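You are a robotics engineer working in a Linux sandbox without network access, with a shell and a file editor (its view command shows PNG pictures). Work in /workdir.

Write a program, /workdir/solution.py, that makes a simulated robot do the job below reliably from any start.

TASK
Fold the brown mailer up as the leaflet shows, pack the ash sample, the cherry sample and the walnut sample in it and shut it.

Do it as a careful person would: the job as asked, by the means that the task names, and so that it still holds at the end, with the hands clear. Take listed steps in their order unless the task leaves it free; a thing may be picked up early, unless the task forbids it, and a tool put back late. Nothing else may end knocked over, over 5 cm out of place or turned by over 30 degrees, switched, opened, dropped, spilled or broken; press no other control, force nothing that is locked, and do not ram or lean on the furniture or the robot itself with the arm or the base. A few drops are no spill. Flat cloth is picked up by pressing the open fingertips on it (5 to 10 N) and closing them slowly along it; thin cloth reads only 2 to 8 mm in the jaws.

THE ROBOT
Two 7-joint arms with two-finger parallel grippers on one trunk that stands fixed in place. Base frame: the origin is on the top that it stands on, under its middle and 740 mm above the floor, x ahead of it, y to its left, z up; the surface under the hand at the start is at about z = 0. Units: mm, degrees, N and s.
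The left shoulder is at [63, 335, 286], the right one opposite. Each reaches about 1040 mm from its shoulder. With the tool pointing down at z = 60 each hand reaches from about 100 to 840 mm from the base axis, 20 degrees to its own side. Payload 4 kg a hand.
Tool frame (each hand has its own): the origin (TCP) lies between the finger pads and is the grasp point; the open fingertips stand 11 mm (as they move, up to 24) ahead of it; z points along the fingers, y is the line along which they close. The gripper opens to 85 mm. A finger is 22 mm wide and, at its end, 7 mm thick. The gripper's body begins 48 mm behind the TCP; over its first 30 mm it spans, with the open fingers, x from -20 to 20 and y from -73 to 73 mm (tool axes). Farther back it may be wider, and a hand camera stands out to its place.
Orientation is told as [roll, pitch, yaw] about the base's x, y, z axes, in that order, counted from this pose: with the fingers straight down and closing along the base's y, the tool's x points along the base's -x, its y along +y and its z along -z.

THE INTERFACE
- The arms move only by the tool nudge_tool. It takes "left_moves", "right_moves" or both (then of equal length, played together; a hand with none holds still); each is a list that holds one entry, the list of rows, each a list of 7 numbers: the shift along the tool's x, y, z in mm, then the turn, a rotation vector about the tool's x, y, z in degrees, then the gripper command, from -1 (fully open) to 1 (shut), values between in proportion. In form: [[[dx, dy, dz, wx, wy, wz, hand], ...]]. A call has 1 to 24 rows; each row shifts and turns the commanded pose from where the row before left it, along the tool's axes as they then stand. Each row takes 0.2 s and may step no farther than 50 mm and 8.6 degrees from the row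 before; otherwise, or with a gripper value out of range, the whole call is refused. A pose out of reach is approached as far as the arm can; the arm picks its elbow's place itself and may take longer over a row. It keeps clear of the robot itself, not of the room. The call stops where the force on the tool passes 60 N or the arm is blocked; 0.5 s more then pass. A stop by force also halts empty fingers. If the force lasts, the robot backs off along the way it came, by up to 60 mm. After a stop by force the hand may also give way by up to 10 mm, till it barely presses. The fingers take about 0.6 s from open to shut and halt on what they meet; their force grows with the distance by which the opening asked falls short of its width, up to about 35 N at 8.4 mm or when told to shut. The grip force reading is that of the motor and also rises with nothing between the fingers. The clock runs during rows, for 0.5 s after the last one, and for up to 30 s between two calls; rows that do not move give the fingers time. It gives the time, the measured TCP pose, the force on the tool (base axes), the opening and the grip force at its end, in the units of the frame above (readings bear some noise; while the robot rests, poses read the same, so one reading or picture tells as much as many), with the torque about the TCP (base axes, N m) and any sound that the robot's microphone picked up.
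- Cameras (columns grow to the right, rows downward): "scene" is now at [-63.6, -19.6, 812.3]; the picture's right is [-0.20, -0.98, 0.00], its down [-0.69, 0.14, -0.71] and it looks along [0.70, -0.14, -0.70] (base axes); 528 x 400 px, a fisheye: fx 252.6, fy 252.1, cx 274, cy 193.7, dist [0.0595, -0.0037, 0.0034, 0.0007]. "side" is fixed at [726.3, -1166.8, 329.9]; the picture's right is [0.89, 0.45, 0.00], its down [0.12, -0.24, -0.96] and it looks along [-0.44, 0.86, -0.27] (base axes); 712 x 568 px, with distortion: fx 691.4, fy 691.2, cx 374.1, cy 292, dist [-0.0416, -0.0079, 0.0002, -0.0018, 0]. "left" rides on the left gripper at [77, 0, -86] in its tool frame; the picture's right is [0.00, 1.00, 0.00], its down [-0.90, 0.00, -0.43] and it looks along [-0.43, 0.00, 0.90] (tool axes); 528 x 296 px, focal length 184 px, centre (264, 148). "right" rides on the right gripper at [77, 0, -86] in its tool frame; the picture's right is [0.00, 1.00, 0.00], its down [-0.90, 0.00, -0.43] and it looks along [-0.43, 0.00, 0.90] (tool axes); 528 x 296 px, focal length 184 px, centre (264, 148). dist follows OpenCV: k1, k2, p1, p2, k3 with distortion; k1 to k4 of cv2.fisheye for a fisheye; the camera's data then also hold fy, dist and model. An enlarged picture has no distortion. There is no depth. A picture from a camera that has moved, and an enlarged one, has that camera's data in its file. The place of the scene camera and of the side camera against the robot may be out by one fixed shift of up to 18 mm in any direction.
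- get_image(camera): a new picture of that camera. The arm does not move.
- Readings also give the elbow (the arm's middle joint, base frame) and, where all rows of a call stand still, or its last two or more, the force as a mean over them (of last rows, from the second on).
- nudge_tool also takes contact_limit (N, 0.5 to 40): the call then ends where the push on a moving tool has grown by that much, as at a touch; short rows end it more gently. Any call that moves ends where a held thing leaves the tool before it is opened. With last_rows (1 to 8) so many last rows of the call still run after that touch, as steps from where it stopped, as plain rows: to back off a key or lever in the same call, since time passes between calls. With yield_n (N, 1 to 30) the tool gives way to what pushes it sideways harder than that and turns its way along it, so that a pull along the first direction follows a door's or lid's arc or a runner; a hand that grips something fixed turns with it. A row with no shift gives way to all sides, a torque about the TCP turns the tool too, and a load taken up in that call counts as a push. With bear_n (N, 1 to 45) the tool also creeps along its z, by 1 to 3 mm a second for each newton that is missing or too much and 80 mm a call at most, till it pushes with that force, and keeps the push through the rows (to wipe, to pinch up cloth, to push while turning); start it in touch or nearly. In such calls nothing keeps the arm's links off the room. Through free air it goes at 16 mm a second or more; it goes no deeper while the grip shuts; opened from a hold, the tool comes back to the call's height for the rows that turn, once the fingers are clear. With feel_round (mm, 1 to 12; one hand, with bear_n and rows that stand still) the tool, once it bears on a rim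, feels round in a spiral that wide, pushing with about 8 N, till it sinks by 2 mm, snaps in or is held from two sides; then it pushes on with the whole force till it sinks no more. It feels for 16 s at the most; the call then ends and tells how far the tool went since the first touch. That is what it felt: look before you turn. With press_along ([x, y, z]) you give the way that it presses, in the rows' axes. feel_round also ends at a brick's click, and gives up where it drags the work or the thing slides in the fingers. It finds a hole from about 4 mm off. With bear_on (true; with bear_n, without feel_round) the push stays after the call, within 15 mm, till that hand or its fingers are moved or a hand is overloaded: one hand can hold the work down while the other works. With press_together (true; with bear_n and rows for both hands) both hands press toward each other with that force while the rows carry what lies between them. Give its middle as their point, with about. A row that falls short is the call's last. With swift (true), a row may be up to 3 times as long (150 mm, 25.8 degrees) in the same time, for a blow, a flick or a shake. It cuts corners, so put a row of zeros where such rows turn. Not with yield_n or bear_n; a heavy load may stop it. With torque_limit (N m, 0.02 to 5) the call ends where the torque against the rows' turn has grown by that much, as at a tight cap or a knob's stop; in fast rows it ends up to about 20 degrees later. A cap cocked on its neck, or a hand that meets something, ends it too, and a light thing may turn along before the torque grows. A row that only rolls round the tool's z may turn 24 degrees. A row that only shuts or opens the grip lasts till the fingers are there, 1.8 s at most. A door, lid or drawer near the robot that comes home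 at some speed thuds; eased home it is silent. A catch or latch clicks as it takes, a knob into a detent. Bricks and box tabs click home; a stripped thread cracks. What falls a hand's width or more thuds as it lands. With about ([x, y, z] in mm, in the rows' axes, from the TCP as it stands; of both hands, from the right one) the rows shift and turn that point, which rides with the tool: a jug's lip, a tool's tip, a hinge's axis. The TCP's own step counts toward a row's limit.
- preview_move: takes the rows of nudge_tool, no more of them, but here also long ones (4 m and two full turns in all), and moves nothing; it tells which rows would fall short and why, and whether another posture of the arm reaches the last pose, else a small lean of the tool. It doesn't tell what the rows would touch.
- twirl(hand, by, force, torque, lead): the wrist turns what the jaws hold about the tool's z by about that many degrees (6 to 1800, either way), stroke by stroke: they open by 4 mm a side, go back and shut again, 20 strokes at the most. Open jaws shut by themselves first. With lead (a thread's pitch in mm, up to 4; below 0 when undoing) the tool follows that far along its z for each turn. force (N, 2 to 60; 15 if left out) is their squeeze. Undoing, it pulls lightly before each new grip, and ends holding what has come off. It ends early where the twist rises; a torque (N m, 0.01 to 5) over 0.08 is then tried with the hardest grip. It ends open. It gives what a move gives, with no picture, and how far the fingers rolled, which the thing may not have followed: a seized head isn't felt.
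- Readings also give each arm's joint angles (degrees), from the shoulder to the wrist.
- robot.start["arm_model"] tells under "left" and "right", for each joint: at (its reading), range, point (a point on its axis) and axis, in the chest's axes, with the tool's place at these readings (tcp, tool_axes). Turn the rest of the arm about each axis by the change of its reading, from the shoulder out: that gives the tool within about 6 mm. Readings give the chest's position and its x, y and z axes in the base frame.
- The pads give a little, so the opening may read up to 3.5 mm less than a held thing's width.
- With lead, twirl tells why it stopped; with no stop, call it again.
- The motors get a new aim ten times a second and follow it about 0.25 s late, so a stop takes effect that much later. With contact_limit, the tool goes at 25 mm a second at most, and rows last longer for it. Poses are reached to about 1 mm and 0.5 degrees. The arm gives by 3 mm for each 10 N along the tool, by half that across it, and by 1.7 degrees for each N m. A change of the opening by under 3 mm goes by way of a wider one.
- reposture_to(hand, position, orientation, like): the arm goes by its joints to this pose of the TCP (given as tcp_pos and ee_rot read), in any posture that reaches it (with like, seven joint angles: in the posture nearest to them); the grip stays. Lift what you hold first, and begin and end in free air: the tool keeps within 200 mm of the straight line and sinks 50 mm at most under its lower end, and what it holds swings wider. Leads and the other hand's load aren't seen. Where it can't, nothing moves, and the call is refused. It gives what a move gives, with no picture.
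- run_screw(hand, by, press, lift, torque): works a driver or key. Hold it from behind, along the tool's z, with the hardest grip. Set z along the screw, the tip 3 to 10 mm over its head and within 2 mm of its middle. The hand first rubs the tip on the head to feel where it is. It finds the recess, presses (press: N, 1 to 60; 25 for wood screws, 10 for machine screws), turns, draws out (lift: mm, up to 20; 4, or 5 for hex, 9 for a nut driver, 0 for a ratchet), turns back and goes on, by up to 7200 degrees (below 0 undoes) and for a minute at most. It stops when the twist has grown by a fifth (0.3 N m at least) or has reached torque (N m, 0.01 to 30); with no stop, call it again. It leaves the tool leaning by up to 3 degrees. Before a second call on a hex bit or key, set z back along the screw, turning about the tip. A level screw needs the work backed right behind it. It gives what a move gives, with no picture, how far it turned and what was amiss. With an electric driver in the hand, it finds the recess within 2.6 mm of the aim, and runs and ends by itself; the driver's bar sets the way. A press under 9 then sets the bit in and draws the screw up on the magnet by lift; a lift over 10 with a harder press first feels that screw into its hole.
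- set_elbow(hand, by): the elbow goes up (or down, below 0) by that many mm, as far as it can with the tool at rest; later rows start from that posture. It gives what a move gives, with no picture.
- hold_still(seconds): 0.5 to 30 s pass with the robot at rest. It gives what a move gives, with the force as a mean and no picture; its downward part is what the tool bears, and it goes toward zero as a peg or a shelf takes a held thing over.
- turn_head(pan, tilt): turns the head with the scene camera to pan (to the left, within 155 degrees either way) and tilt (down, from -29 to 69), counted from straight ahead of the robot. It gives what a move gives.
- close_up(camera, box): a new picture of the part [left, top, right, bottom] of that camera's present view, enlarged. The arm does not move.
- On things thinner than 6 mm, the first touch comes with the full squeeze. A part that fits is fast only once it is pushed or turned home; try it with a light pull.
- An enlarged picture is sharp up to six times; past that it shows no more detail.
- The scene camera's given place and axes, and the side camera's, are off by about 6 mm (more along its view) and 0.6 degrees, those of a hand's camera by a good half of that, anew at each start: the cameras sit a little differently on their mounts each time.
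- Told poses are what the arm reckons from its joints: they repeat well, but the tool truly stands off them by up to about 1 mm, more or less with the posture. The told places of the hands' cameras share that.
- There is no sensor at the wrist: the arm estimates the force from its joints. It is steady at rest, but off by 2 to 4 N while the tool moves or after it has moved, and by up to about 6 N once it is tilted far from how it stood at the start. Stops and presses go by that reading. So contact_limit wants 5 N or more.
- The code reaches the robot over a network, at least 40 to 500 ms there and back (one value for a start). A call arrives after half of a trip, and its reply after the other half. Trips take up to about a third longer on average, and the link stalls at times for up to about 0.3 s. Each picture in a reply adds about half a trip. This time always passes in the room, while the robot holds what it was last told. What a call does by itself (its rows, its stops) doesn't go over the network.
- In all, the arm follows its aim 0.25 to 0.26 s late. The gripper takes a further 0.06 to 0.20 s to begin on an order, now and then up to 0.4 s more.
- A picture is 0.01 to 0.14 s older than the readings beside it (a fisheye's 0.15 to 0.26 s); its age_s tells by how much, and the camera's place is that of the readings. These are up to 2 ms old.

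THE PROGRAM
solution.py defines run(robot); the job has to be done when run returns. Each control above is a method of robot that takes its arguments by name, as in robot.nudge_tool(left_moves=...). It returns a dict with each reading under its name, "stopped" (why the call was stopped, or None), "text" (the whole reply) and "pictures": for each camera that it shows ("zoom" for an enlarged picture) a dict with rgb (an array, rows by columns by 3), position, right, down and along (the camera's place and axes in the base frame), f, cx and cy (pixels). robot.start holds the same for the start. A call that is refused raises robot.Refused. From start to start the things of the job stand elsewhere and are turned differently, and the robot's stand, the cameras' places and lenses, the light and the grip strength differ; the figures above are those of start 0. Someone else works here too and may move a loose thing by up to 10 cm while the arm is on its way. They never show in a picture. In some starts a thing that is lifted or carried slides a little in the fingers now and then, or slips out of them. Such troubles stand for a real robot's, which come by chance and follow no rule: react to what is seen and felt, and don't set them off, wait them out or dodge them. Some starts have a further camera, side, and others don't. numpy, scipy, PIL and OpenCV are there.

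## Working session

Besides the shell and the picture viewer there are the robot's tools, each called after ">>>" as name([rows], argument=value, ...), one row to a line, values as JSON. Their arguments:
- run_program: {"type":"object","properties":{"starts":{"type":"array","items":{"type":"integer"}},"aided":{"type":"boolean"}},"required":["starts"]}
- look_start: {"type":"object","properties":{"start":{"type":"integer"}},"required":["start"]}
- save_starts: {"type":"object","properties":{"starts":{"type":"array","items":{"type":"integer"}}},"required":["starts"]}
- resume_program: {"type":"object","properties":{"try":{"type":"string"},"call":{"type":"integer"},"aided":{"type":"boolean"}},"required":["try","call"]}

Start 0 reads:
clock: 0.0
left_tcp_pos: [543.2, -11.0, 318.3]
left_ee_rot: [0.0, 0.0, 0.0]
left_wrist_force: [0.0, 0.0, 0.0]
left_ft_torque: [0.0, 0.0, 0.0]
left_gripper_width: 85.1
left_gripper_force: 0.1
left_joint angles: [31.4, 41.8, -10.0, 43.7, 6.7, 94.9, 141.7]
left_elbow: [302.0, 189.0, 600.1]
right_tcp_pos: [415.4, -441.0, 332.7]
right_ee_rot: [0.0, 0.0, 0.0]
right_wrist_force: [0.0, 0.0, 0.0]
right_ft_torque: [0.0, 0.0, 0.0]
right_gripper_width: 85.1
right_gripper_force: 0.2
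right_joint angles: [42.5, 20.5, 83.1, 94.0, -20.4, 83.9, -137.6]
right_elbow: [180.0, -235.0, 678.2]
chest position: [-0.1, 0.0, 285.9]
chest axes: [[1.0, 0.0002, 0.0], [-0.0002, 1.0, 0.0], [0.0, 0.0, 1.0]]
head pan, tilt: [-11.5, 44.8]
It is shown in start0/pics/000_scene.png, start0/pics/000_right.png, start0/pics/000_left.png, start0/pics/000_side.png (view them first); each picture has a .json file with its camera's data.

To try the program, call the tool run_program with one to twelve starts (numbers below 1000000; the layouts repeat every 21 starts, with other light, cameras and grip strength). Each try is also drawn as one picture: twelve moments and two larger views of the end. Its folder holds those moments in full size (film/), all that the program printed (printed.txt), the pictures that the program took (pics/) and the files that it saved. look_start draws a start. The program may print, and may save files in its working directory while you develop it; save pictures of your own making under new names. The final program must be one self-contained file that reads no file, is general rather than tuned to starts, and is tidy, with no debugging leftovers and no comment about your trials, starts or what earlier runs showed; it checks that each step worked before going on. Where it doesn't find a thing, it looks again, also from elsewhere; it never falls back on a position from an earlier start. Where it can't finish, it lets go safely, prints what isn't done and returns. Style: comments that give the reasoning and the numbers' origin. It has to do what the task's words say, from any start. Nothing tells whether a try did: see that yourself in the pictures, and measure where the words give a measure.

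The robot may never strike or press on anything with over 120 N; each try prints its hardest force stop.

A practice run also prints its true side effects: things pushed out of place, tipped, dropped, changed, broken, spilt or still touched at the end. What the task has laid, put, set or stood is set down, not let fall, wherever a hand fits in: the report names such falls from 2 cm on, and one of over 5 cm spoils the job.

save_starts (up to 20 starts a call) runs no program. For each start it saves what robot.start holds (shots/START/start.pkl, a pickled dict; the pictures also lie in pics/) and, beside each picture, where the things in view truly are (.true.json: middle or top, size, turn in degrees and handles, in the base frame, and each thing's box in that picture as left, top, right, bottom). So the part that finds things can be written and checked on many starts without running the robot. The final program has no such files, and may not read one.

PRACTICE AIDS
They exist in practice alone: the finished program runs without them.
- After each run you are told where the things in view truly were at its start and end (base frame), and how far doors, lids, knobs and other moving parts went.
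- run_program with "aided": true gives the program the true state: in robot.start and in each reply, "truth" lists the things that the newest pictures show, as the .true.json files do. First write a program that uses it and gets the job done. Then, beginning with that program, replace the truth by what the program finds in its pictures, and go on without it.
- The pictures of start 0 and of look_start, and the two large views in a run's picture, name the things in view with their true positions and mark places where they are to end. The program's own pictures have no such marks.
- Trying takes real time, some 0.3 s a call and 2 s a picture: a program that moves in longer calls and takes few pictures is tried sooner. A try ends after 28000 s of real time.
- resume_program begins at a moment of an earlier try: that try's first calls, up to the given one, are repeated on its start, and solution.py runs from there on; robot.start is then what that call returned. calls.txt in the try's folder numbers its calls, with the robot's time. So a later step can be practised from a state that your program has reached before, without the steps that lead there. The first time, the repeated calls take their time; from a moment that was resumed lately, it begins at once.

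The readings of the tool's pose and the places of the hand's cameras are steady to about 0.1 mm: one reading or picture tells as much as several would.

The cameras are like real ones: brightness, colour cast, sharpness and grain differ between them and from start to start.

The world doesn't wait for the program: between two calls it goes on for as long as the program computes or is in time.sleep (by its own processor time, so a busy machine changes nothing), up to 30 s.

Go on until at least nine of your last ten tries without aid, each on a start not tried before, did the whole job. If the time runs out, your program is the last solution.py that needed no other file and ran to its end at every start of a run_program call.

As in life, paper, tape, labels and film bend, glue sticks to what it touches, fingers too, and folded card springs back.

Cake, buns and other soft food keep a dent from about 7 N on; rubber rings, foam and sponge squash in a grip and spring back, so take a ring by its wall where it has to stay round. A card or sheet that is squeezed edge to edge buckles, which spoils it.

```bash
cd /workdir; ls -laR . | head -50; cat start0/pics/*.json; nproc; free -g; python3 -V
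```

```text
.:
total 16
drwxr-xr-x  4 agent agent 4096 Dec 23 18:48 .
drwxr-xr-x 22 root  root  4096 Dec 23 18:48 ..
drwxr-xr-x  2 agent agent 4096 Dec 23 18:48 pics
drwxr-xr-x  3 agent agent 4096 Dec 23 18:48 start0

./pics:
total 8
drwxr-xr-x 2 agent agent 4096 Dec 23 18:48 .
drwxr-xr-x 4 agent agent 4096 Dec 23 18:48 ..

./start0:
total 12
drwxr-xr-x 3 agent agent 4096 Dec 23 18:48 .
drwxr-xr-x 4 agent agent 4096 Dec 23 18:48 ..
drwxr-xr-x 2 agent agent 4096 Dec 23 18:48 pics

./start0/pics:
total 1376
drwxr-xr-x 2 agent agent   4096 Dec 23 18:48 .
drwxr-xr-x 3 agent agent   4096 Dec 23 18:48 ..
-rw-r--r-- 1 agent agent    192 Jan  1  1970 000_left.json
-rw-r--r-- 1 agent agent 220257 Jan  1  1970 000_left.png
-rw-r--r-- 1 agent agent    191 Jan  1  1970 000_right.json
-rw-r--r-- 1 agent agent 240235 Jan  1  1970 000_right.png
-rw-r--r-- 1 agent agent    268 Jan  1  1970 000_scene.json
-rw-r--r-- 1 agent agent 322119 Jan  1  1970 000_scene.png
-rw-r--r-- 1 agent agent    276 Jan  1  1970 000_side.json
-rw-r--r-- 1 agent agent 597116 Jan  1  1970 000_side.png
{"position": [466.5, -10.9, 403.1], "right": [0.0001, 1.0, 0.0008], "down": [0.9023, -0.0004, 0.4311], "along": [0.4311, 0.0007, -0.9023], "f": 184.3, "cx": 264.0, "cy": 148.0, "age_s": 0.037}{"position": [338.0, -440.6, 419.5], "right": [-0.0, 1.0, 0.0005], "down": [0.9026, -0.0003, 0.4306], "along": [0.4306, 0.0005, -0.9026], "f": 184.3, "cx": 264.0, "cy": 148.0, "age_s": 0.025}{"position": [-63.6, -19.6, 812.3], "right": [-0.1989, -0.98, 0.0], "down": [-0.6906, 0.1401, -0.7095], "along": [0.6953, -0.1411, -0.7047], "f": 252.6, "cx": 274.0, "cy": 193.7, "fy": 252.1, "dist": [0.0595, -0.0037, 0.0034, 0.0007], "model": "fisheye", "age_s": 0.2}{"position": [726.3, -1166.8, 329.9], "right": [0.8921, 0.4518, 0.0], "down":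 [0.1207, -0.2383, -0.9637], "along": [-0.4354, 0.8597, -0.2671], "f": 691.4, "cx": 374.1, "cy": 292.0, "fy": 691.2, "dist": [-0.0416, -0.0079, 0.0002, -0.0018, 0], "model": "radial", "age_s": 0.051}2
               total        used        free      shared  buff/cache   available
Mem:               3           0           3           0           0           3
Swap:              0           0           0
Python 3.13.15
```

View /workdir/start0/pics/000_scene.png

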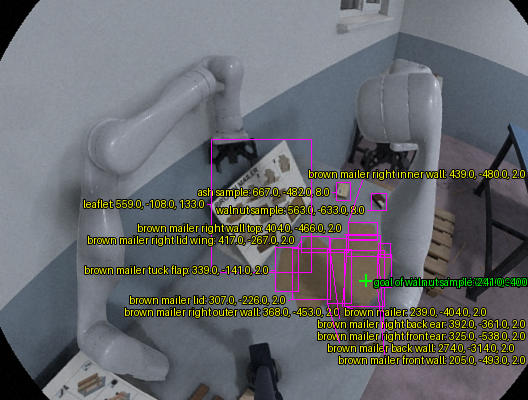

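View /workdir/start0/pics/000_right.png

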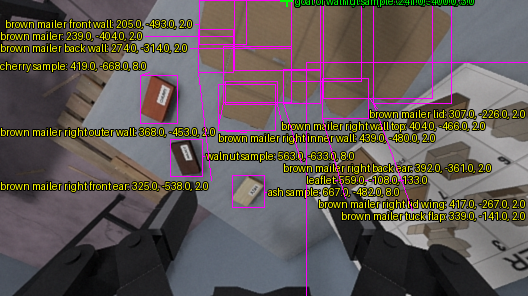

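View /workdir/start0/pics/000_left.png

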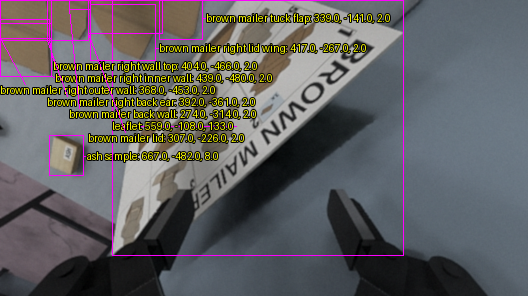

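View /workdir/start0/pics/000_side.png

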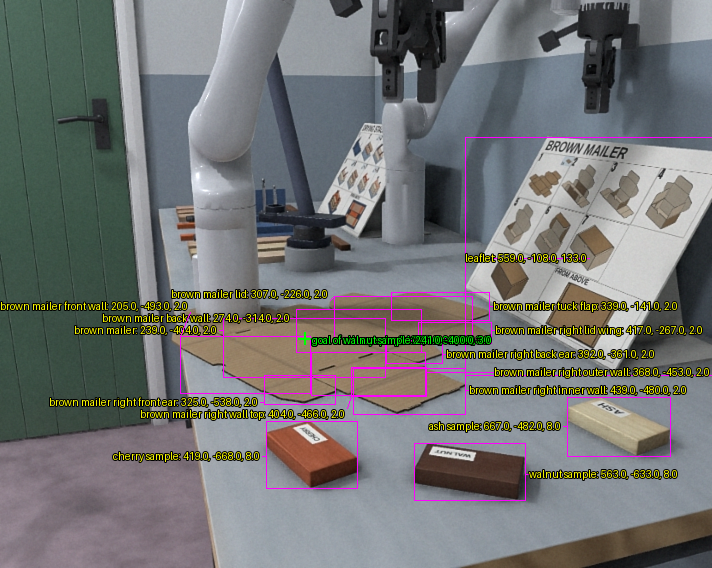

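>>> save_starts(starts=[0,1,2,3,4,5,6,7,8,9,10,11,12,13,14,15,16,17,18,19])

```text
shots/0: start.pkl, pics/000_scene.true.json, pics/000_right.true.json, pics/000_left.true.json, pics/000_side.true.json
shots/1: start.pkl, pics/000_scene.true.json, pics/000_right.true.json, pics/000_left.true.json, pics/000_side.true.json
shots/2: start.pkl, pics/000_scene.true.json, pics/000_right.true.json, pics/000_left.true.json, pics/000_side.true.json
shots/3: start.pkl, pics/000_scene.true.json, pics/000_right.true.json, pics/000_left.true.json, pics/000_side.true.json
shots/4: start.pkl, pics/000_scene.true.json, pics/000_right.true.json, pics/000_left.true.json, pics/000_side.true.json
shots/5: start.pkl, pics/000_scene.true.json, pics/000_right.true.json, pics/000_left.true.json, pics/000_side.true.json
shots/6: start.pkl, pics/000_scene.true.json, pics/000_right.true.json, pics/000_left.true.json, pics/000_side.true.json
shots/7: start.pkl, pics/000_scene.true.json, pics/000_right.true.json, pics/000_left.true.json, pics/000_side.true.json
shots/8: start.pkl, pics/000_scene.true.json, pics/000_right.true.json, pics/000_left.true.json, pics/000_side.true.json
shots/9: start.pkl, pics/000_scene.true.json, pics/000_right.true.json, pics/000_left.true.json, pics/000_side.true.json
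shots/10: start.pkl, pics/000_scene.true.json, pics/000_right.true.json, pics/000_left.true.json, pics/000_side.true.json
shots/11: start.pkl, pics/000_scene.true.json, pics/000_right.true.json, pics/000_left.true.json, pics/000_side.true.json
shots/12: start.pkl, pics/000_scene.true.json, pics/000_right.true.json, pics/000_left.true.json, pics/000_side.true.json
shots/13: start.pkl, pics/000_scene.true.json, pics/000_right.true.json, pics/000_left.true.json, pics/000_side.true.json
shots/14: start.pkl, pics/000_scene.true.json, pics/000_right.true.json, pics/000_left.true.json, pics/000_side.true.json
shots/15: start.pkl, pics/000_scene.true.json, pics/000_right.true.json, pics/000_left.true.json, pics/000_side.true.json
shots/16: start.pkl, pics/000_scene.true.json, pics/000_right.true.json, pics/000_left.true.json, pics/000_side.true.json
shots/17: start.pkl, pics/000_scene.true.json, pics/000_right.true.json, pics/000_left.true.json, pics/000_side.true.json
shots/18: start.pkl, pics/000_scene.true.json, pics/000_right.true.json, pics/000_left.true.json, pics/000_side.true.json
shots/19: start.pkl, pics/000_scene.true.json, pics/000_right.true.json, pics/000_left.true.json, pics/000_side.true.json
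```

```bash
cd /workdir; ls -R shots | head -40; cat shots/0/pics/*scene.true.json; pip list 2>/dev/null
```

```text
shots:
0
1
10
11
12
13
14
15
16
17
18
19
2
3
4
5
6
7
8
9

shots/0:
pics
start.pkl

shots/0/pics:
000_left.json
000_left.png
000_left.true.json
000_right.json
000_right.png
000_right.true.json
000_scene.json
000_scene.png
000_scene.true.json
000_side.json
000_side.png
000_side.true.json

{"time_s": 0.0, "things": [{"name": "brown mailer", "centre": [239.0, -404.0, 2.0], "size": [206.0, 123.0, 3.0], "yaw": -21.0, "tilt": 0, "foot_top_z": [0.0, 3.0], "box": [344, 250, 384, 306]}, {"name": "ash sample", "centre": [667.0, -482.0, 8.0], "size": [90.0, 48.0, 16.0], "yaw": 148.0, "tilt": 0, "foot_top_z": [0.0, 16.0], "box": [336, 182, 350, 200]}, {"name": "brown mailer inside", "top": [241.0, -400.0, 3.0], "size": [162.0, 96.0], "yaw": -21.0}, {"name": "cherry sample", "centre": [419.0, -668.0, 8.0], "size": [90.0, 48.0, 16.0], "yaw": 150.0, "tilt": 0, "foot_top_z": [0.0, 16.0]}, {"name": "walnut sample", "centre": [563.0, -633.0, 8.0], "size": [90.0, 48.0, 16.0], "yaw": -171.0, "tilt": 0, "foot_top_z": [0.0, 16.0], "box": [371, 193, 386, 210]}, {"name": "leaflet", "centre": [559.0, -108.0, 133.0], "size": [420.0, 193.0, 265.0], "yaw": -45.0, "tilt": 0, "foot_top_z": [0.0, 265.0], "box": [211, 139, 311, 272]}, {"name": "brown mailer right wall top", "centre": [404.0, -466.0, 2.0], "moves": "turns", "axis": [-0.36, -0.93, 0.0], "pivot": [400.0, -465.0, 2.0], "now": 0.0, "shut_open": [90.0, 0.0], "box": [348, 234, 377, 240]}, {"name": "brown mailer right inner wall", "centre": [439.0, -480.0, 2.0], "handles": [[463.0, -489.0, 2.0]], "moves": "turns", "axis": [-0.36, -0.93, 0.0], "pivot": [407.0, -467.0, 2.0], "now": 0.0, "shut_open": [90.0, 0.0], "box": [348, 222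, 377, 239]}, {"name": "brown mailer right outer wall", "centre": [368.0, -453.0, 2.0], "moves": "turns", "axis": [-0.36, -0.93, 0.0], "pivot": [336.0, -441.0, 2.0], "now": 0.0, "shut_open": [90.0, 0.0], "box": [346, 235, 380, 256]}, {"name": "brown mailer right back ear", "centre": [392.0, -361.0, 2.0], "handles": [[411.0, -372.0, 2.0]], "moves": "turns", "axis": [-0.36, -0.93, 0.0], "pivot": [367.0, -349.0, 2.0], "now": 0.0, "shut_open": [90.0, 0.0], "box": [330, 238, 348, 252]}, {"name": "brown mailer right front ear", "centre": [325.0, -538.0, 2.0], "handles": [[347.0, -542.0, 2.0]], "moves": "turns", "axis": [-0.36, -0.93, 0.0], "pivot": [298.0, -530.0, 2.0], "now": -0.0, "shut_open": [90.0, 0.0], "box": [378, 243, 390, 257]}, {"name": "brown mailer right lid wing", "centre": [417.0, -267.0, 2.0], "handles": [[446.0, -265.0, 2.0]], "moves": "turns", "axis": [-0.36, -0.93, 0.0], "pivot": [392.0, -260.0, 2.0], "now": 0.0, "shut_open": [90.0, 0.0], "box": [301, 236, 329, 252]}, {"name": "brown mailer back wall", "centre": [274.0, -314.0, 2.0], "moves": "turns", "axis": [0.93, -0.36, 0.0], "pivot": [261.0, -346.0, 2.0], "now": -0.0, "shut_open": [90.0, 0.0], "box": [327, 249, 351, 303]}, {"name": "brown mailer front wall", "centre": [205.0, -493.0, 2.0], "moves": "turns", "axis": [-0.93, 0.36, 0.0], "pivot": [218.0, -461.0, 2.0], "now": 0.0, "shut_open": [90.0, 0.0], "box": [377, 254, 391, 287]}, {"name": "brown mailer tuck flap", "centre": [339.0, -141.0, 2.0], "handles": [[347.0, -119.0, 2.0]], "moves": "turns", "axis": [0.93, -0.36, 0.0], "pivot": [328.0, -170.0, 2.0], "now": -0.0, "shut_open": [90.0, 0.0], "box": [275, 247, 298, 291]}, {"name": "brown mailer lid", "centre": [307.0, -226.0, 2.0], "moves": "turns", "axis": [0.93, -0.36, 0.0], "pivot": [286.0, -282.0,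 2.0], "now": -0.0, "shut_open": [90.0, 0.0], "box": [292, 248, 330, 299]}]}
```

```bash
cd /workdir; cat > show_truth.py <<'E'
import json,glob,pickle,numpy as np
for s in range(20):
    th={}
    for f in glob.glob(f'shots/{s}/pics/*.true.json'):
        for t in json.load(open(f))['things']: th[t['name']]=t
    st=pickle.load(open(f'shots/{s}/start.pkl','rb'))
    print('==',s, list(st['pictures']), st['left_tcp_pos'], st['right_tcp_pos'], st.get('head pan, tilt'))
    for n,t in th.items():
        if 'moves' in t: continue
        print('   ',n,t.get('centre',t.get('top')),t.get('size'),t.get('yaw'))
E
python3 show_truth.py; python3 -c "
import pickle
st=pickle.load(open('shots/0/start.pkl','rb'))
for k,v in st.items():
    if k!='pictures': print(k,v)
print(st['pictures']['left'].keys())
"; python3 -c "import numpy,scipy,cv2,PIL;print(numpy.__version__,scipy.__version__,cv2.__version__,PIL.__version__)"; python3 -c "import matplotlib"; python3 -c "import mujoco"
```

```text
== 0 ['scene', 'right', 'left', 'side'] [543.2, -11.0, 318.3] [415.4, -441.0, 332.7] [-11.5, 44.8]
    brown mailer [239.0, -404.0, 2.0] [206.0, 123.0, 3.0] -21.0
    ash sample [667.0, -482.0, 8.0] [90.0, 48.0, 16.0] 148.0
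    brown mailer inside [241.0, -400.0, 3.0] [162.0, 96.0] -21.0
    cherry sample [419.0, -668.0, 8.0] [90.0, 48.0, 16.0] 150.0
    walnut sample [563.0, -633.0, 8.0] [90.0, 48.0, 16.0] -171.0
    leaflet [559.0, -108.0, 133.0] [420.0, 193.0, 265.0] -45.0
== 1 ['scene', 'right', 'left', 'side'] [372.3, -54.8, 335.2] [409.5, -631.7, 236.6] [-20.8, 36.4]
    brown mailer [292.0, -469.0, 2.0] [206.0, 123.0, 3.0] -57.0
    ash sample [479.0, -772.0, 8.0] [90.0, 48.0, 16.0] 53.0
    brown mailer inside [295.0, -467.0, 3.0] [162.0, 96.0] -57.0
    cherry sample [510.0, -609.0, 8.0] [90.0, 48.0, 16.0] -65.0
    walnut sample [672.0, -452.0, 8.0] [90.0, 48.0, 16.0] -139.0
    leaflet [582.0, -104.0, 133.0] [420.0, 193.0, 265.0] -43.0
== 2 ['scene', 'right', 'left', 'side'] [452.9, -82.3, 255.1] [402.8, -527.7, 322.4] [-13.3, 68.8]
    brown mailer [192.0, -204.0, 2.0] [206.0, 123.0, 3.0] -111.0
    ash sample [377.0, -560.0, 8.0] [90.0, 48.0, 16.0] 95.0
    brown mailer inside [196.0, -205.0, 3.0] [162.0, 96.0] -111.0
    cherry sample [274.0, -473.0, 8.0] [90.0, 48.0, 16.0] 91.0
    walnut sample [543.0, -425.0, 8.0] [90.0, 48.0, 16.0] 22.0
    leaflet [495.0, -13.0, 133.0] [420.0, 193.0, 265.0] -44.0
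== 3 ['scene', 'right', 'left', 'side'] [542.9, -20.3, 287.4] [452.2, -601.4, 256.6] [-59.2, 56.0]
    brown mailer [316.0, -347.0, 2.0] [206.0, 123.0, 3.0] 12.0
    ash sample [402.0, -606.0, 8.0] [90.0, 48.0, 16.0] 107.0
    brown mailer inside [315.0, -343.0, 3.0] [162.0, 96.0] 12.0
    cherry sample [571.0, -634.0, 8.0] [90.0, 48.0, 16.0] 70.0
    walnut sample [623.0, -475.0, 8.0] [90.0, 48.0, 16.0] 19.0
    leaflet [549.0, -62.0, 133.0] [420.0, 193.0, 265.0] -44.0
== 4 ['scene', 'right', 'left', 'side'] [374.7, -37.8, 329.6] [430.9, -455.1, 276.9] [-60.4, 68.8]
    brown mailer [315.0, -347.0, 2.0] [206.0, 123.0, 3.0] 89.0
    ash sample [493.0, -685.0, 8.0] [90.0, 48.0, 16.0] -119.0
    brown mailer inside [311.0, -347.0, 3.0] [162.0, 96.0] 89.0
    cherry sample [687.0, -565.0, 8.0] [90.0, 48.0, 16.0] 4.0
    walnut sample [568.0, -421.0, 8.0] [90.0, 48.0, 16.0] 159.0
    leaflet [581.0, -117.0, 133.0] [420.0, 193.0, 265.0] -43.0
== 5 ['scene', 'right', 'left', 'side'] [368.8, -73.1, 341.6] [405.5, -555.2, 325.7] [-24.7, 68.8]
    brown mailer [250.0, -419.0, 2.0] [206.0, 123.0, 3.0] -84.0
    ash sample [497.0, -721.0, 8.0] [90.0, 48.0, 16.0] 179.0
    brown mailer inside [254.0, -418.0, 3.0] [162.0, 96.0] -84.0
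    cherry sample [435.0, -623.0, 8.0] [90.0, 48.0, 16.0] -47.0
    walnut sample [661.0, -484.0, 8.0] [90.0, 48.0, 16.0] 96.0
    leaflet [581.0, -106.0, 133.0] [420.0, 193.0, 265.0] -46.0
== 6 ['scene', 'right', 'left', 'side'] [372.3, -49.7, 272.7] [456.5, -597.8, 286.0] [-37.0, 37.4]
    brown mailer [288.0, -393.0, 2.0] [206.0, 123.0, 3.0] -80.0
    ash sample [420.0, -694.0, 8.0] [90.0, 48.0, 16.0] 10.0
    brown mailer inside [292.0, -392.0, 3.0] [162.0, 96.0] -80.0
    cherry sample [515.0, -591.0, 8.0] [90.0, 48.0, 16.0] -83.0
    walnut sample [635.0, -537.0, 8.0] [90.0, 48.0, 16.0] 85.0
    leaflet [589.0, -114.0, 133.0] [420.0, 193.0, 265.0] -46.0
== 7 ['scene', 'right', 'left', 'side'] [539.6, -64.2, 287.0] [469.6, -556.0, 271.3] [-33.2, 68.3]
    brown mailer [252.0, -449.0, 2.0] [206.0, 123.0, 3.0] -17.0
    ash sample [477.0, -656.0, 8.0] [90.0, 48.0, 16.0] -103.0
    brown mailer inside [254.0, -445.0, 3.0] [162.0, 96.0] -17.0
    cherry sample [586.0, -574.0, 8.0] [90.0, 48.0, 16.0] 127.0
    walnut sample [685.0, -492.0, 8.0] [90.0, 48.0, 16.0] -4.0
    leaflet [595.0, -131.0, 133.0] [420.0, 193.0, 265.0] -49.0
== 8 ['scene', 'right', 'left', 'side'] [451.4, -87.6, 268.4] [465.8, -515.1, 285.5] [-32.9, 68.8]
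    brown mailer [266.0, -433.0, 2.0] [206.0, 123.0, 3.0] -46.0
    ash sample [454.0, -733.0, 8.0] [90.0, 48.0, 16.0] 140.0
    brown mailer inside [269.0, -430.0, 3.0] [162.0, 96.0] -46.0
    cherry sample [536.0, -610.0, 8.0] [90.0, 48.0, 16.0] 72.0
    walnut sample [582.0, -474.0, 8.0] [90.0, 48.0, 16.0] 31.0
    leaflet [576.0, -130.0, 133.0] [420.0, 193.0, 265.0] -43.0
== 9 ['scene', 'right', 'left', 'side'] [543.3, -1.2, 319.3] [469.4, -588.4, 260.0] [-50.5, 60.0]
    brown mailer [238.0, -400.0, 2.0] [206.0, 123.0, 3.0] -55.0
    ash sample [484.0, -556.0, 8.0] [90.0, 48.0, 16.0] -66.0
    brown mailer inside [241.0, -398.0, 3.0] [162.0, 96.0] -55.0
    cherry sample [575.0, -677.0, 8.0] [90.0, 48.0, 16.0] -133.0
    walnut sample [588.0, -494.0, 8.0] [90.0, 48.0, 16.0] 49.0
    leaflet [560.0, -78.0, 133.0] [420.0, 193.0, 265.0] -45.0
== 10 ['scene', 'right', 'left', 'side'] [540.3, -61.9, 315.0] [414.9, -470.4, 272.8] [-43.3, 66.4]
    brown mailer [309.0, -400.0, 2.0] [206.0, 123.0, 3.0] 30.0
    ash sample [408.0, -641.0, 8.0] [90.0, 48.0, 16.0] 80.0
    brown mailer inside [307.0, -396.0, 3.0] [162.0, 96.0] 30.0
    cherry sample [602.0, -519.0, 8.0] [90.0, 48.0, 16.0] 71.0
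    walnut sample [487.0, -564.0, 8.0] [90.0, 48.0, 16.0] 112.0
    leaflet [579.0, -108.0, 133.0] [420.0, 193.0, 265.0] -49.0
== 11 ['scene', 'right', 'left', 'side'] [543.2, -22.6, 279.1] [477.3, -581.3, 265.0] [-32.0, 32.7]
    brown mailer [277.0, -393.0, 2.0] [206.0, 123.0, 3.0] -52.0
    ash sample [683.0, -525.0, 8.0] [90.0, 48.0, 16.0] -151.0
    brown mailer inside [280.0, -390.0, 3.0] [162.0, 96.0] -52.0
    cherry sample [585.0, -438.0, 8.0] [90.0, 48.0, 16.0] 93.0
    walnut sample [429.0, -671.0, 8.0] [90.0, 48.0, 16.0] -97.0
    leaflet [628.0, -149.0, 133.0] [420.0, 193.0, 265.0] -42.0
== 12 ['scene', 'right', 'left', 'side'] [452.2, -82.2, 330.1] [448.3, -481.3, 266.6] [-30.0, 59.9]
    brown mailer [266.0, -427.0, 2.0] [206.0, 123.0, 3.0] -40.0
    ash sample [477.0, -697.0, 8.0] [90.0, 48.0, 16.0] -18.0
    brown mailer inside [268.0, -424.0, 3.0] [162.0, 96.0] -40.0
    cherry sample [539.0, -580.0, 8.0] [90.0, 48.0, 16.0] 66.0
    walnut sample [555.0, -421.0, 8.0] [90.0, 48.0, 16.0] 25.0
    leaflet [535.0, -64.0, 133.0] [420.0, 193.0, 265.0] -47.0
== 13 ['scene', 'right', 'left', 'side'] [540.8, -55.0, 281.9] [425.0, -485.9, 285.5] [-57.1, 54.7]
    brown mailer [208.0, -481.0, 2.0] [206.0, 123.0, 3.0] -43.0
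    ash sample [659.0, -436.0, 8.0] [90.0, 48.0, 16.0] 161.0
    brown mailer inside [210.0, -479.0, 3.0] [162.0, 96.0] -43.0
    cherry sample [504.0, -452.0, 8.0] [90.0, 48.0, 16.0] 78.0
    walnut sample [475.0, -675.0, 8.0] [90.0, 48.0, 16.0] -133.0
    leaflet [568.0, -108.0, 133.0] [420.0, 193.0, 265.0] -42.0
== 14 ['scene', 'right', 'left', 'side'] [373.5, -45.7, 336.8] [457.5, -571.3, 325.0] [-63.1, 40.1]
    brown mailer [249.0, -394.0, 2.0] [206.0, 123.0, 3.0] -53.0
    ash sample [485.0, -612.0, 8.0] [90.0, 48.0, 16.0] 75.0
    brown mailer inside [252.0, -392.0, 3.0] [162.0, 96.0] -53.0
    cherry sample [467.0, -492.0, 8.0] [90.0, 48.0, 16.0] -130.0
    walnut sample [546.0, -727.0, 8.0] [90.0, 48.0, 16.0] -121.0
    leaflet [568.0, -115.0, 133.0] [420.0, 193.0, 265.0] -49.0
== 15 ['scene', 'right', 'left', 'side'] [543.1, -19.5, 324.7] [429.8, -617.9, 301.1] [-28.0, 43.4]
    brown mailer [303.0, -323.0, 2.0] [206.0, 123.0, 3.0] 60.0
    ash sample [381.0, -592.0, 8.0] [90.0, 48.0, 16.0] 131.0
    brown mailer inside [300.0, -321.0, 3.0] [162.0, 96.0] 60.0
    cherry sample [463.0, -476.0, 8.0] [90.0, 48.0, 16.0] -87.0
    walnut sample [625.0, -433.0, 8.0] [90.0, 48.0, 16.0] 79.0
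    leaflet [491.0, -12.0, 133.0] [420.0, 193.0, 265.0] -44.0
== 16 ['scene', 'right', 'left', 'side'] [451.6, -87.3, 266.0] [481.8, -523.4, 267.3] [-34.5, 57.5]
    brown mailer [280.0, -393.0, 2.0] [206.0, 123.0, 3.0] -73.0
    ash sample [507.0, -560.0, 8.0] [90.0, 48.0, 16.0] -16.0
    brown mailer inside [284.0, -392.0, 3.0] [162.0, 96.0] -73.0
    cherry sample [697.0, -540.0, 8.0] [90.0, 48.0, 16.0] -124.0
    walnut sample [593.0, -491.0, 8.0] [90.0, 48.0, 16.0] 156.0
    leaflet [529.0, -57.0, 133.0] [420.0, 193.0, 265.0] -41.0
== 17 ['scene', 'right', 'left', 'side'] [374.2, -39.7, 255.0] [401.2, -538.0, 322.2] [-29.3, 35.5]
    brown mailer [282.0, -366.0, 2.0] [206.0, 123.0, 3.0] -170.0
    ash sample [453.0, -730.0, 8.0] [90.0, 48.0, 16.0] 83.0
    brown mailer inside [282.0, -370.0, 3.0] [162.0, 96.0] -170.0
    cherry sample [518.0, -658.0, 8.0] [90.0, 48.0, 16.0] 145.0
    walnut sample [663.0, -526.0, 8.0] [90.0, 48.0, 16.0] -173.0
    leaflet [531.0, -78.0, 133.0] [420.0, 193.0, 265.0] -41.0
== 18 ['scene', 'right', 'left', 'side'] [541.5, -44.9, 303.3] [446.7, -605.9, 307.1] [-53.5, 44.6]
    brown mailer [241.0, -415.0, 2.0] [206.0, 123.0, 3.0] -35.0
    ash sample [375.0, -664.0, 8.0] [90.0, 48.0, 16.0] 126.0
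    brown mailer inside [243.0, -411.0, 3.0] [162.0, 96.0] -35.0
    cherry sample [552.0, -578.0, 8.0] [90.0, 48.0, 16.0] 98.0
    walnut sample [621.0, -485.0, 8.0] [90.0, 48.0, 16.0] 121.0
    leaflet [570.0, -111.0, 133.0] [420.0, 193.0, 265.0] -44.0
== 19 ['scene', 'right', 'left', 'side'] [450.8, -90.1, 253.7] [434.0, -452.6, 326.5] [-59.1, 32.3]
    brown mailer [246.0, -436.0, 2.0] [206.0, 123.0, 3.0] -28.0
    ash sample [506.0, -748.0, 8.0] [90.0, 48.0, 16.0] 8.0
    brown mailer inside [248.0, -433.0, 3.0] [162.0, 96.0] -28.0
    cherry sample [462.0, -636.0, 8.0] [90.0, 48.0, 16.0] -149.0
    walnut sample [584.0, -410.0, 8.0] [90.0, 48.0, 16.0] -108.0
    leaflet [611.0, -135.0, 133.0] [420.0, 193.0, 265.0] -44.0
stopped None
text clock: 0.0
left_tcp_pos: [543.2, -11.0, 318.3]
left_ee_rot: [0.0, 0.0, 0.0]
left_wrist_force: [0.0, 0.0, 0.0]
left_ft_torque: [0.0, 0.0, 0.0]
left_gripper_width: 85.1
left_gripper_force: 0.1
left_joint angles: [31.4, 41.8, -10.0, 43.7, 6.7, 94.9, 141.7]
left_elbow: [302.0, 189.0, 600.1]
right_tcp_pos: [415.4, -441.0, 332.7]
right_ee_rot: [0.0, 0.0, 0.0]
right_wrist_force: [0.0, 0.0, 0.0]
right_ft_torque: [0.0, 0.0, 0.0]
right_gripper_width: 85.1
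right_gripper_force: 0.2
right_joint angles: [42.5, 20.5, 83.1, 94.0, -20.4, 83.9, -137.6]
right_elbow: [180.0, -235.0, 678.2]
chest position: [-0.1, 0.0, 285.9]
chest axes: [[1.0, 0.0002, 0.0], [-0.0002, 1.0, 0.0], [0.0, 0.0, 1.0]]
head pan, tilt: [-11.5, 44.8]
clock 0.0
left_tcp_pos [543.2, -11.0, 318.3]
left_ee_rot [0.0, 0.0, 0.0]
left_wrist_force [0.0, 0.0, 0.0]
left_ft_torque [0.0, 0.0, 0.0]
left_gripper_width 85.1
left_gripper_force 0.1
left_joint angles [31.4, 41.8, -10.0, 43.7, 6.7, 94.9, 141.7]
left_elbow [302.0, 189.0, 600.1]
right_tcp_pos [415.4, -441.0, 332.7]
right_ee_rot [0.0, 0.0, 0.0]
right_wrist_force [0.0, 0.0, 0.0]
right_ft_torque [0.0, 0.0, 0.0]
right_gripper_width 85.1
right_gripper_force 0.2
right_joint angles [42.5, 20.5, 83.1, 94.0, -20.4, 83.9, -137.6]
right_elbow [180.0, -235.0, 678.2]
chest position [-0.1, 0.0, 285.9]
chest axes [[1.0, 0.0002, 0.0], [-0.0002, 1.0, 0.0], [0.0, 0.0, 1.0]]
head pan, tilt [-11.5, 44.8]
arm_model {'left': {'at': [31.44, 41.83, -10.01, 43.66, 6.69, 94.87, 141.69], 'range': [[-175.0, 175.0], [-126.0, 126.0], [-175.0, 175.0], [2.0, 145.0], [-175.0, 175.0], [-117.0, 117.0], [-175.0, 175.0]], 'point': [[60.0, 330.0, -128.3], [62.8, 334.6, 0.0], [185.8, 266.8, 156.8], [301.5, 188.7, 314.3], [460.4, 54.9, 332.9], [543.0, -10.7, 342.0], [543.0, -10.9, 174.5]], 'axis': [[0.0, 0.0, -1.0], [0.5217, 0.8531, 0.0], [0.569, -0.3479, 0.7452], [0.6242, 0.7726, -0.1159], [0.7812, -0.6184, 0.0857], [0.6206, 0.7841, 0.0002], [0.0007, -0.0003, -1.0]], 'slides': [False, False, False, False, False, False, False], 'tcp': [543.1, -11.0, 32.5], 'tool_axes': [[-1.0, 0.0009, -0.0007], [0.0009, 1.0, -0.0003], [0.0007, -0.0003, -1.0]]}, 'right': {'at': [42.49, 20.49, 83.13, 93.95, -20.44, 83.86, -137.59], 'range': [[-175.0, 175.0], [-126.0, 126.0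], [-175.0, 175.0], [2.0, 145.0], [-175.0, 175.0], [-117.0, 117.0], [-175.0, 175.0]], 'point': [[60.0, -330.0, -128.3], [63.6, -334.0, 0.0], [122.2, -288.9, 197.1], [180.4, -234.6, 392.0], [337.2, -370.0, 367.6], [415.0, -440.9, 356.3], [415.2, -440.9, 188.9]], 'axis': [[0.0, 0.0, 1.0], [-0.6754, 0.7375, 0.0], [-0.2581, -0.2364, -0.9367], [0.6051, 0.7163, -0.3475], [-0.7336, 0.6712, 0.1063], [0.675, 0.7378, -0.0003], [-0.0003, 0.0007, 1.0]], 'slides': [False, False, False, False, False, False, False], 'tcp': [415.2, -441.0, 46.8], 'tool_axes': [[-1.0, 0.0008, -0.0003], [0.0008, 1.0, -0.0007], [0.0003, -0.0007, -1.0]]}}
dict_keys(['position', 'right', 'down', 'along', 'f', 'cx', 'cy', 'age_s', 'rgb'])
2.3.5 1.16.1 4.12.0 12.3.0Traceback (most recent call last):
  File "<string>", line 1, in <module>
    import matplotlib
ModuleNotFoundError: No module named 'matplotlib'
```

View /workdir/shots/0/pics/000_side.png

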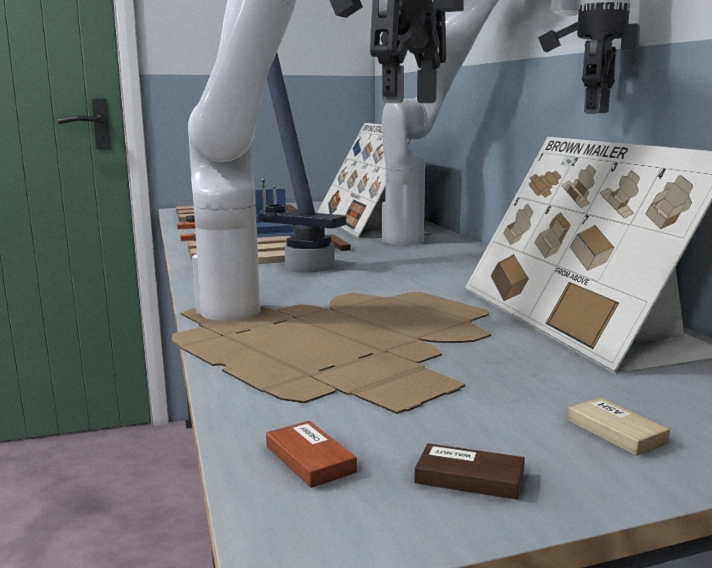

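```bash
cd /workdir; cat > solution.py <<'E'
import numpy as np
from PIL import Image
def run(robot):
    def sv(r,n):
        for k,p in r['pictures'].items(): Image.fromarray(p['rgb']).save(f'{n}_{k}.png')
    r=robot.close_up(camera='side',box=[460,130,712,380]); sv(r,'leaf'); print(r['text'])
    r=robot.close_up(camera='side',box=[510,150,640,230]); sv(r,'leaf1')
    r=robot.close_up(camera='side',box=[590,150,712,240]); sv(r,'leaf2')
    r=robot.close_up(camera='side',box=[490,195,620,285]); sv(r,'leaf3')
    r=robot.close_up(camera='side',box=[465,240,660,370]); sv(r,'leaf4')
    r=robot.close_up(camera='side',box=[160,280,500,420]); sv(r,'blank')
    r=robot.get_image(camera='right'); print(r['text']); print(r.keys())
    r=robot.nudge_tool(right_moves=[[[0,0,-10,0,0,0,-1]]]); print(r['text']); print(r.keys(), r['pictures'].keys())
    r=robot.preview_move(right_moves=[[[0,0,-10,0,0,0,-1],[500,0,-10,0,0,0,-1]]]); print(r['text']); print(r.keys())
    print([x for x in dir(robot)])
E
python3 - <<'E'
from PIL import Image
ims=[Image.open(f'/workdir/shots/{s}/pics/000_side.png') for s in range(20)]
print([i.size for i in ims])
W=Image.new('RGB',(5*400,4*320))
for k,i in enumerate(ims): W.paste(i.resize((400,320)),(k%5*400,k//5*320))
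W.save('/workdir/pics/sides.png')
E
```

```text
[(712, 568), (712, 568), (712, 568), (712, 568), (712, 568), (712, 568), (712, 568), (712, 568), (712, 568), (712, 568), (712, 568), (712, 568), (712, 568), (712, 568), (712, 568), (712, 568), (712, 568), (712, 568), (712, 568), (712, 568)]
```

>>> run_program(starts=[0])

```text
start 0: the program ran to its end; ended at 7 s after 9 calls; force stops 0; side effects: none; picture: runs/002_start0/film.png
truly, at the start (base frame, mm): brown mailer middle [239.0, -404.0, 2.0], turned -21.0 degrees; ash sample middle [667.0, -482.0, 8.0], turned 148.0 degrees; brown mailer inside top [241.0, -400.0, 3.0], turned -21.0 degrees; cherry sample middle [419.0, -668.0, 8.0], turned 150.0 degrees; walnut sample middle [563.0, -633.0, 8.0], turned -171.0 degrees; leaflet middle [559.0, -108.0, 133.0], turned -45.0 degrees; brown mailer right wall top middle [404.0, -466.0, 2.0], turned to 0.0 degrees (shut 90.0, open 0.0); brown mailer right inner wall middle [439.0, -480.0, 2.0], turned to 0.0 degrees (shut 90.0, open 0.0); brown mailer right outer wall middle [368.0, -453.0, 2.0], turned to 0.0 degrees (shut 90.0, open 0.0); brown mailer right back ear middle [392.0, -361.0, 2.0], turned to 0.0 degrees (shut 90.0, open 0.0); brown mailer right front ear middle [325.0, -538.0, 2.0], turned to -0.0 degrees (shut 90.0, open 0.0); brown mailer right lid wing middle [417.0, -267.0, 2.0], turned to 0.0 degrees (shut 90.0, open 0.0); brown mailer back wall middle [274.0, -314.0, 2.0], turned to -0.0 degrees (shut 90.0, open 0.0); brown mailer front wall middle [205.0, -493.0, 2.0], turned to 0.0 degrees (shut 90.0, open 0.0); brown mailer tuck flap middle [339.0, -141.0, 2.0], turned to -0.0 degrees (shut 90.0, open 0.0);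 brown mailer lid middle [307.0, -226.0, 2.0], turned to -0.0 degrees (shut 90.0, open 0.0)
truly, at the end (base frame, mm): brown mailer middle [239.0, -404.0, 2.0], turned -21.0 degrees; ash sample middle [667.0, -482.0, 8.0], turned 148.0 degrees; brown mailer inside top [241.0, -400.0, 3.0], turned -21.0 degrees; cherry sample middle [419.0, -668.0, 8.0], turned 150.0 degrees; walnut sample middle [563.0, -633.0, 8.0], turned -171.0 degrees; leaflet middle [559.0, -108.0, 133.0], turned -45.0 degrees; brown mailer right wall top middle [404.0, -466.0, 2.0], turned to 0.0 degrees (shut 90.0, open 0.0); brown mailer right inner wall middle [439.0, -480.0, 2.0], turned to 0.0 degrees (shut 90.0, open 0.0); brown mailer right outer wall middle [368.0, -453.0, 2.0], turned to 0.0 degrees (shut 90.0, open 0.0); brown mailer right back ear middle [392.0, -361.0, 2.0], turned to 0.0 degrees (shut 90.0, open 0.0); brown mailer right front ear middle [325.0, -538.0, 2.0], turned to -0.0 degrees (shut 90.0, open 0.0); brown mailer right lid wing middle [417.0, -267.0, 2.0], turned to 0.0 degrees (shut 90.0, open 0.0); brown mailer back wall middle [274.0, -314.0, 2.0], turned to -0.0 degrees (shut 90.0, open 0.0); brown mailer tuck flap middle [339.0, -141.0, 2.0], turned to -0.0 degrees (shut 90.0, open 0.0); brown mailer front wall middle [205.0, -493.0, 2.0], turned to 0.0 degrees (shut 90.0, open 0.0); brown mailer lid middle [307.0, -226.0, 2.0], turned to -0.0 degrees (shut 90.0, open 0.0)
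truly, parts that move: brown mailer right wall top turns from 90 (shut) to 0 (open) degrees: 0 at the start, 0 to 0 on the way, 0 at the end; brown mailer right inner wall turns from 90 (shut) to 0 (open) degrees: 0 at the start, 0 to 0 on the way, 0 at the end; brown mailer right outer wall turns from 90 (shut) to 0 (open) degrees: 0 at the start, 0 to 0 on the way, 0 at the end; brown mailer right back ear turns from 90 (shut) to 0 (open) degrees: 0 at the start, 0 to 0 on the way, 0 at the end; brown mailer right front ear turns from 90 (shut) to 0 (open) degrees: -0 at the start, -0 to -0 on the way, -0 at the end; brown mailer right lid wing turns from 90 (shut) to 0 (open) degrees: 0 at the start, 0 to 0 on the way, 0 at the end; brown mailer back wall turns from 90 (shut) to 0 (open) degrees: -0 at the start, -0 to -0 on the way, -0 at the end; brown mailer front wall turns from 90 (shut) to 0 (open) degrees: 0 at the start, 0 to 0 on the way, 0 at the end
2.25 times; it has an f, cx and cy of its own
taken
dict_keys(['stopped', 'text', 'taken', 'pictures'])
clock: 6.5
left_tcp_pos: [543.3, -11.0, 318.2]
left_ee_rot: [0.0, 0.0, 0.0]
left_wrist_force: [0.0, -0.3, 0.5]
left_ft_torque: [0.07, 0.01, -0.05]
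left_gripper_width: 85.1
left_gripper_force: 0.1
left_joint angles: [31.4, 41.8, -10.0, 43.7, 6.7, 94.9, 141.7]
left_elbow: [302.0, 189.0, 600.1]
right_tcp_pos: [414.8, -440.8, 342.4]
right_ee_rot: [-0.1, 0.0, 0.0]
right_wrist_force: [-0.5, 0.1, -0.8]
right_ft_torque: [0.0, -0.18, 0.11]
right_gripper_width: 85.1
right_gripper_force: 0.1
right_joint angles: [42.9, 20.0, 83.5, 92.5, -19.9, 85.4, -138.1]
right_elbow: [178.1, -235.9, 679.0]
right joints allow a turn about the tool's z of: [70.0, -330.0]
chest position: [-0.1, 0.0, 285.9]
chest axes: [[1.0, 0.0, 0.0], [0.0, 1.0, 0.0], [0.0, 0.0, 1.0]]
head pan, tilt: [-11.5, 44.8]
dict_keys(['stopped', 'text', 'clock', 'left_tcp_pos', 'left_ee_rot', 'left_wrist_force', 'left_ft_torque', 'left_gripper_width', 'left_gripper_force', 'left_joint angles', 'left_elbow', 'right_tcp_pos', 'right_ee_rot', 'right_wrist_force', 'right_ft_torque', 'right_gripper_width', 'right_gripper_force', 'right_joint angles', 'right_elbow', "right joints allow a turn about the tool's z of", 'chest position', 'chest axes', 'head pan, tilt', 'pictures']) dict_keys([])
every row is in reach
dict_keys(['stopped', 'text', 'every row is in reach', 'pictures'])
['Refused', '__class__', '__delattr__', '__dict__', '__dir__', '__doc__', '__eq__', '__firstlineno__', '__format__', '__ge__', '__getattr__', '__getattribute__', '__getstate__', '__gt__', '__hash__', '__init__', '__init_subclass__', '__le__', '__lt__', '__module__', '__ne__', '__new__', '__reduce__', '__reduce_ex__', '__repr__', '__setattr__', '__sizeof__', '__static_attributes__', '__str__', '__subclasshook__', '__weakref__', '_answer', '_n', 'start']
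```

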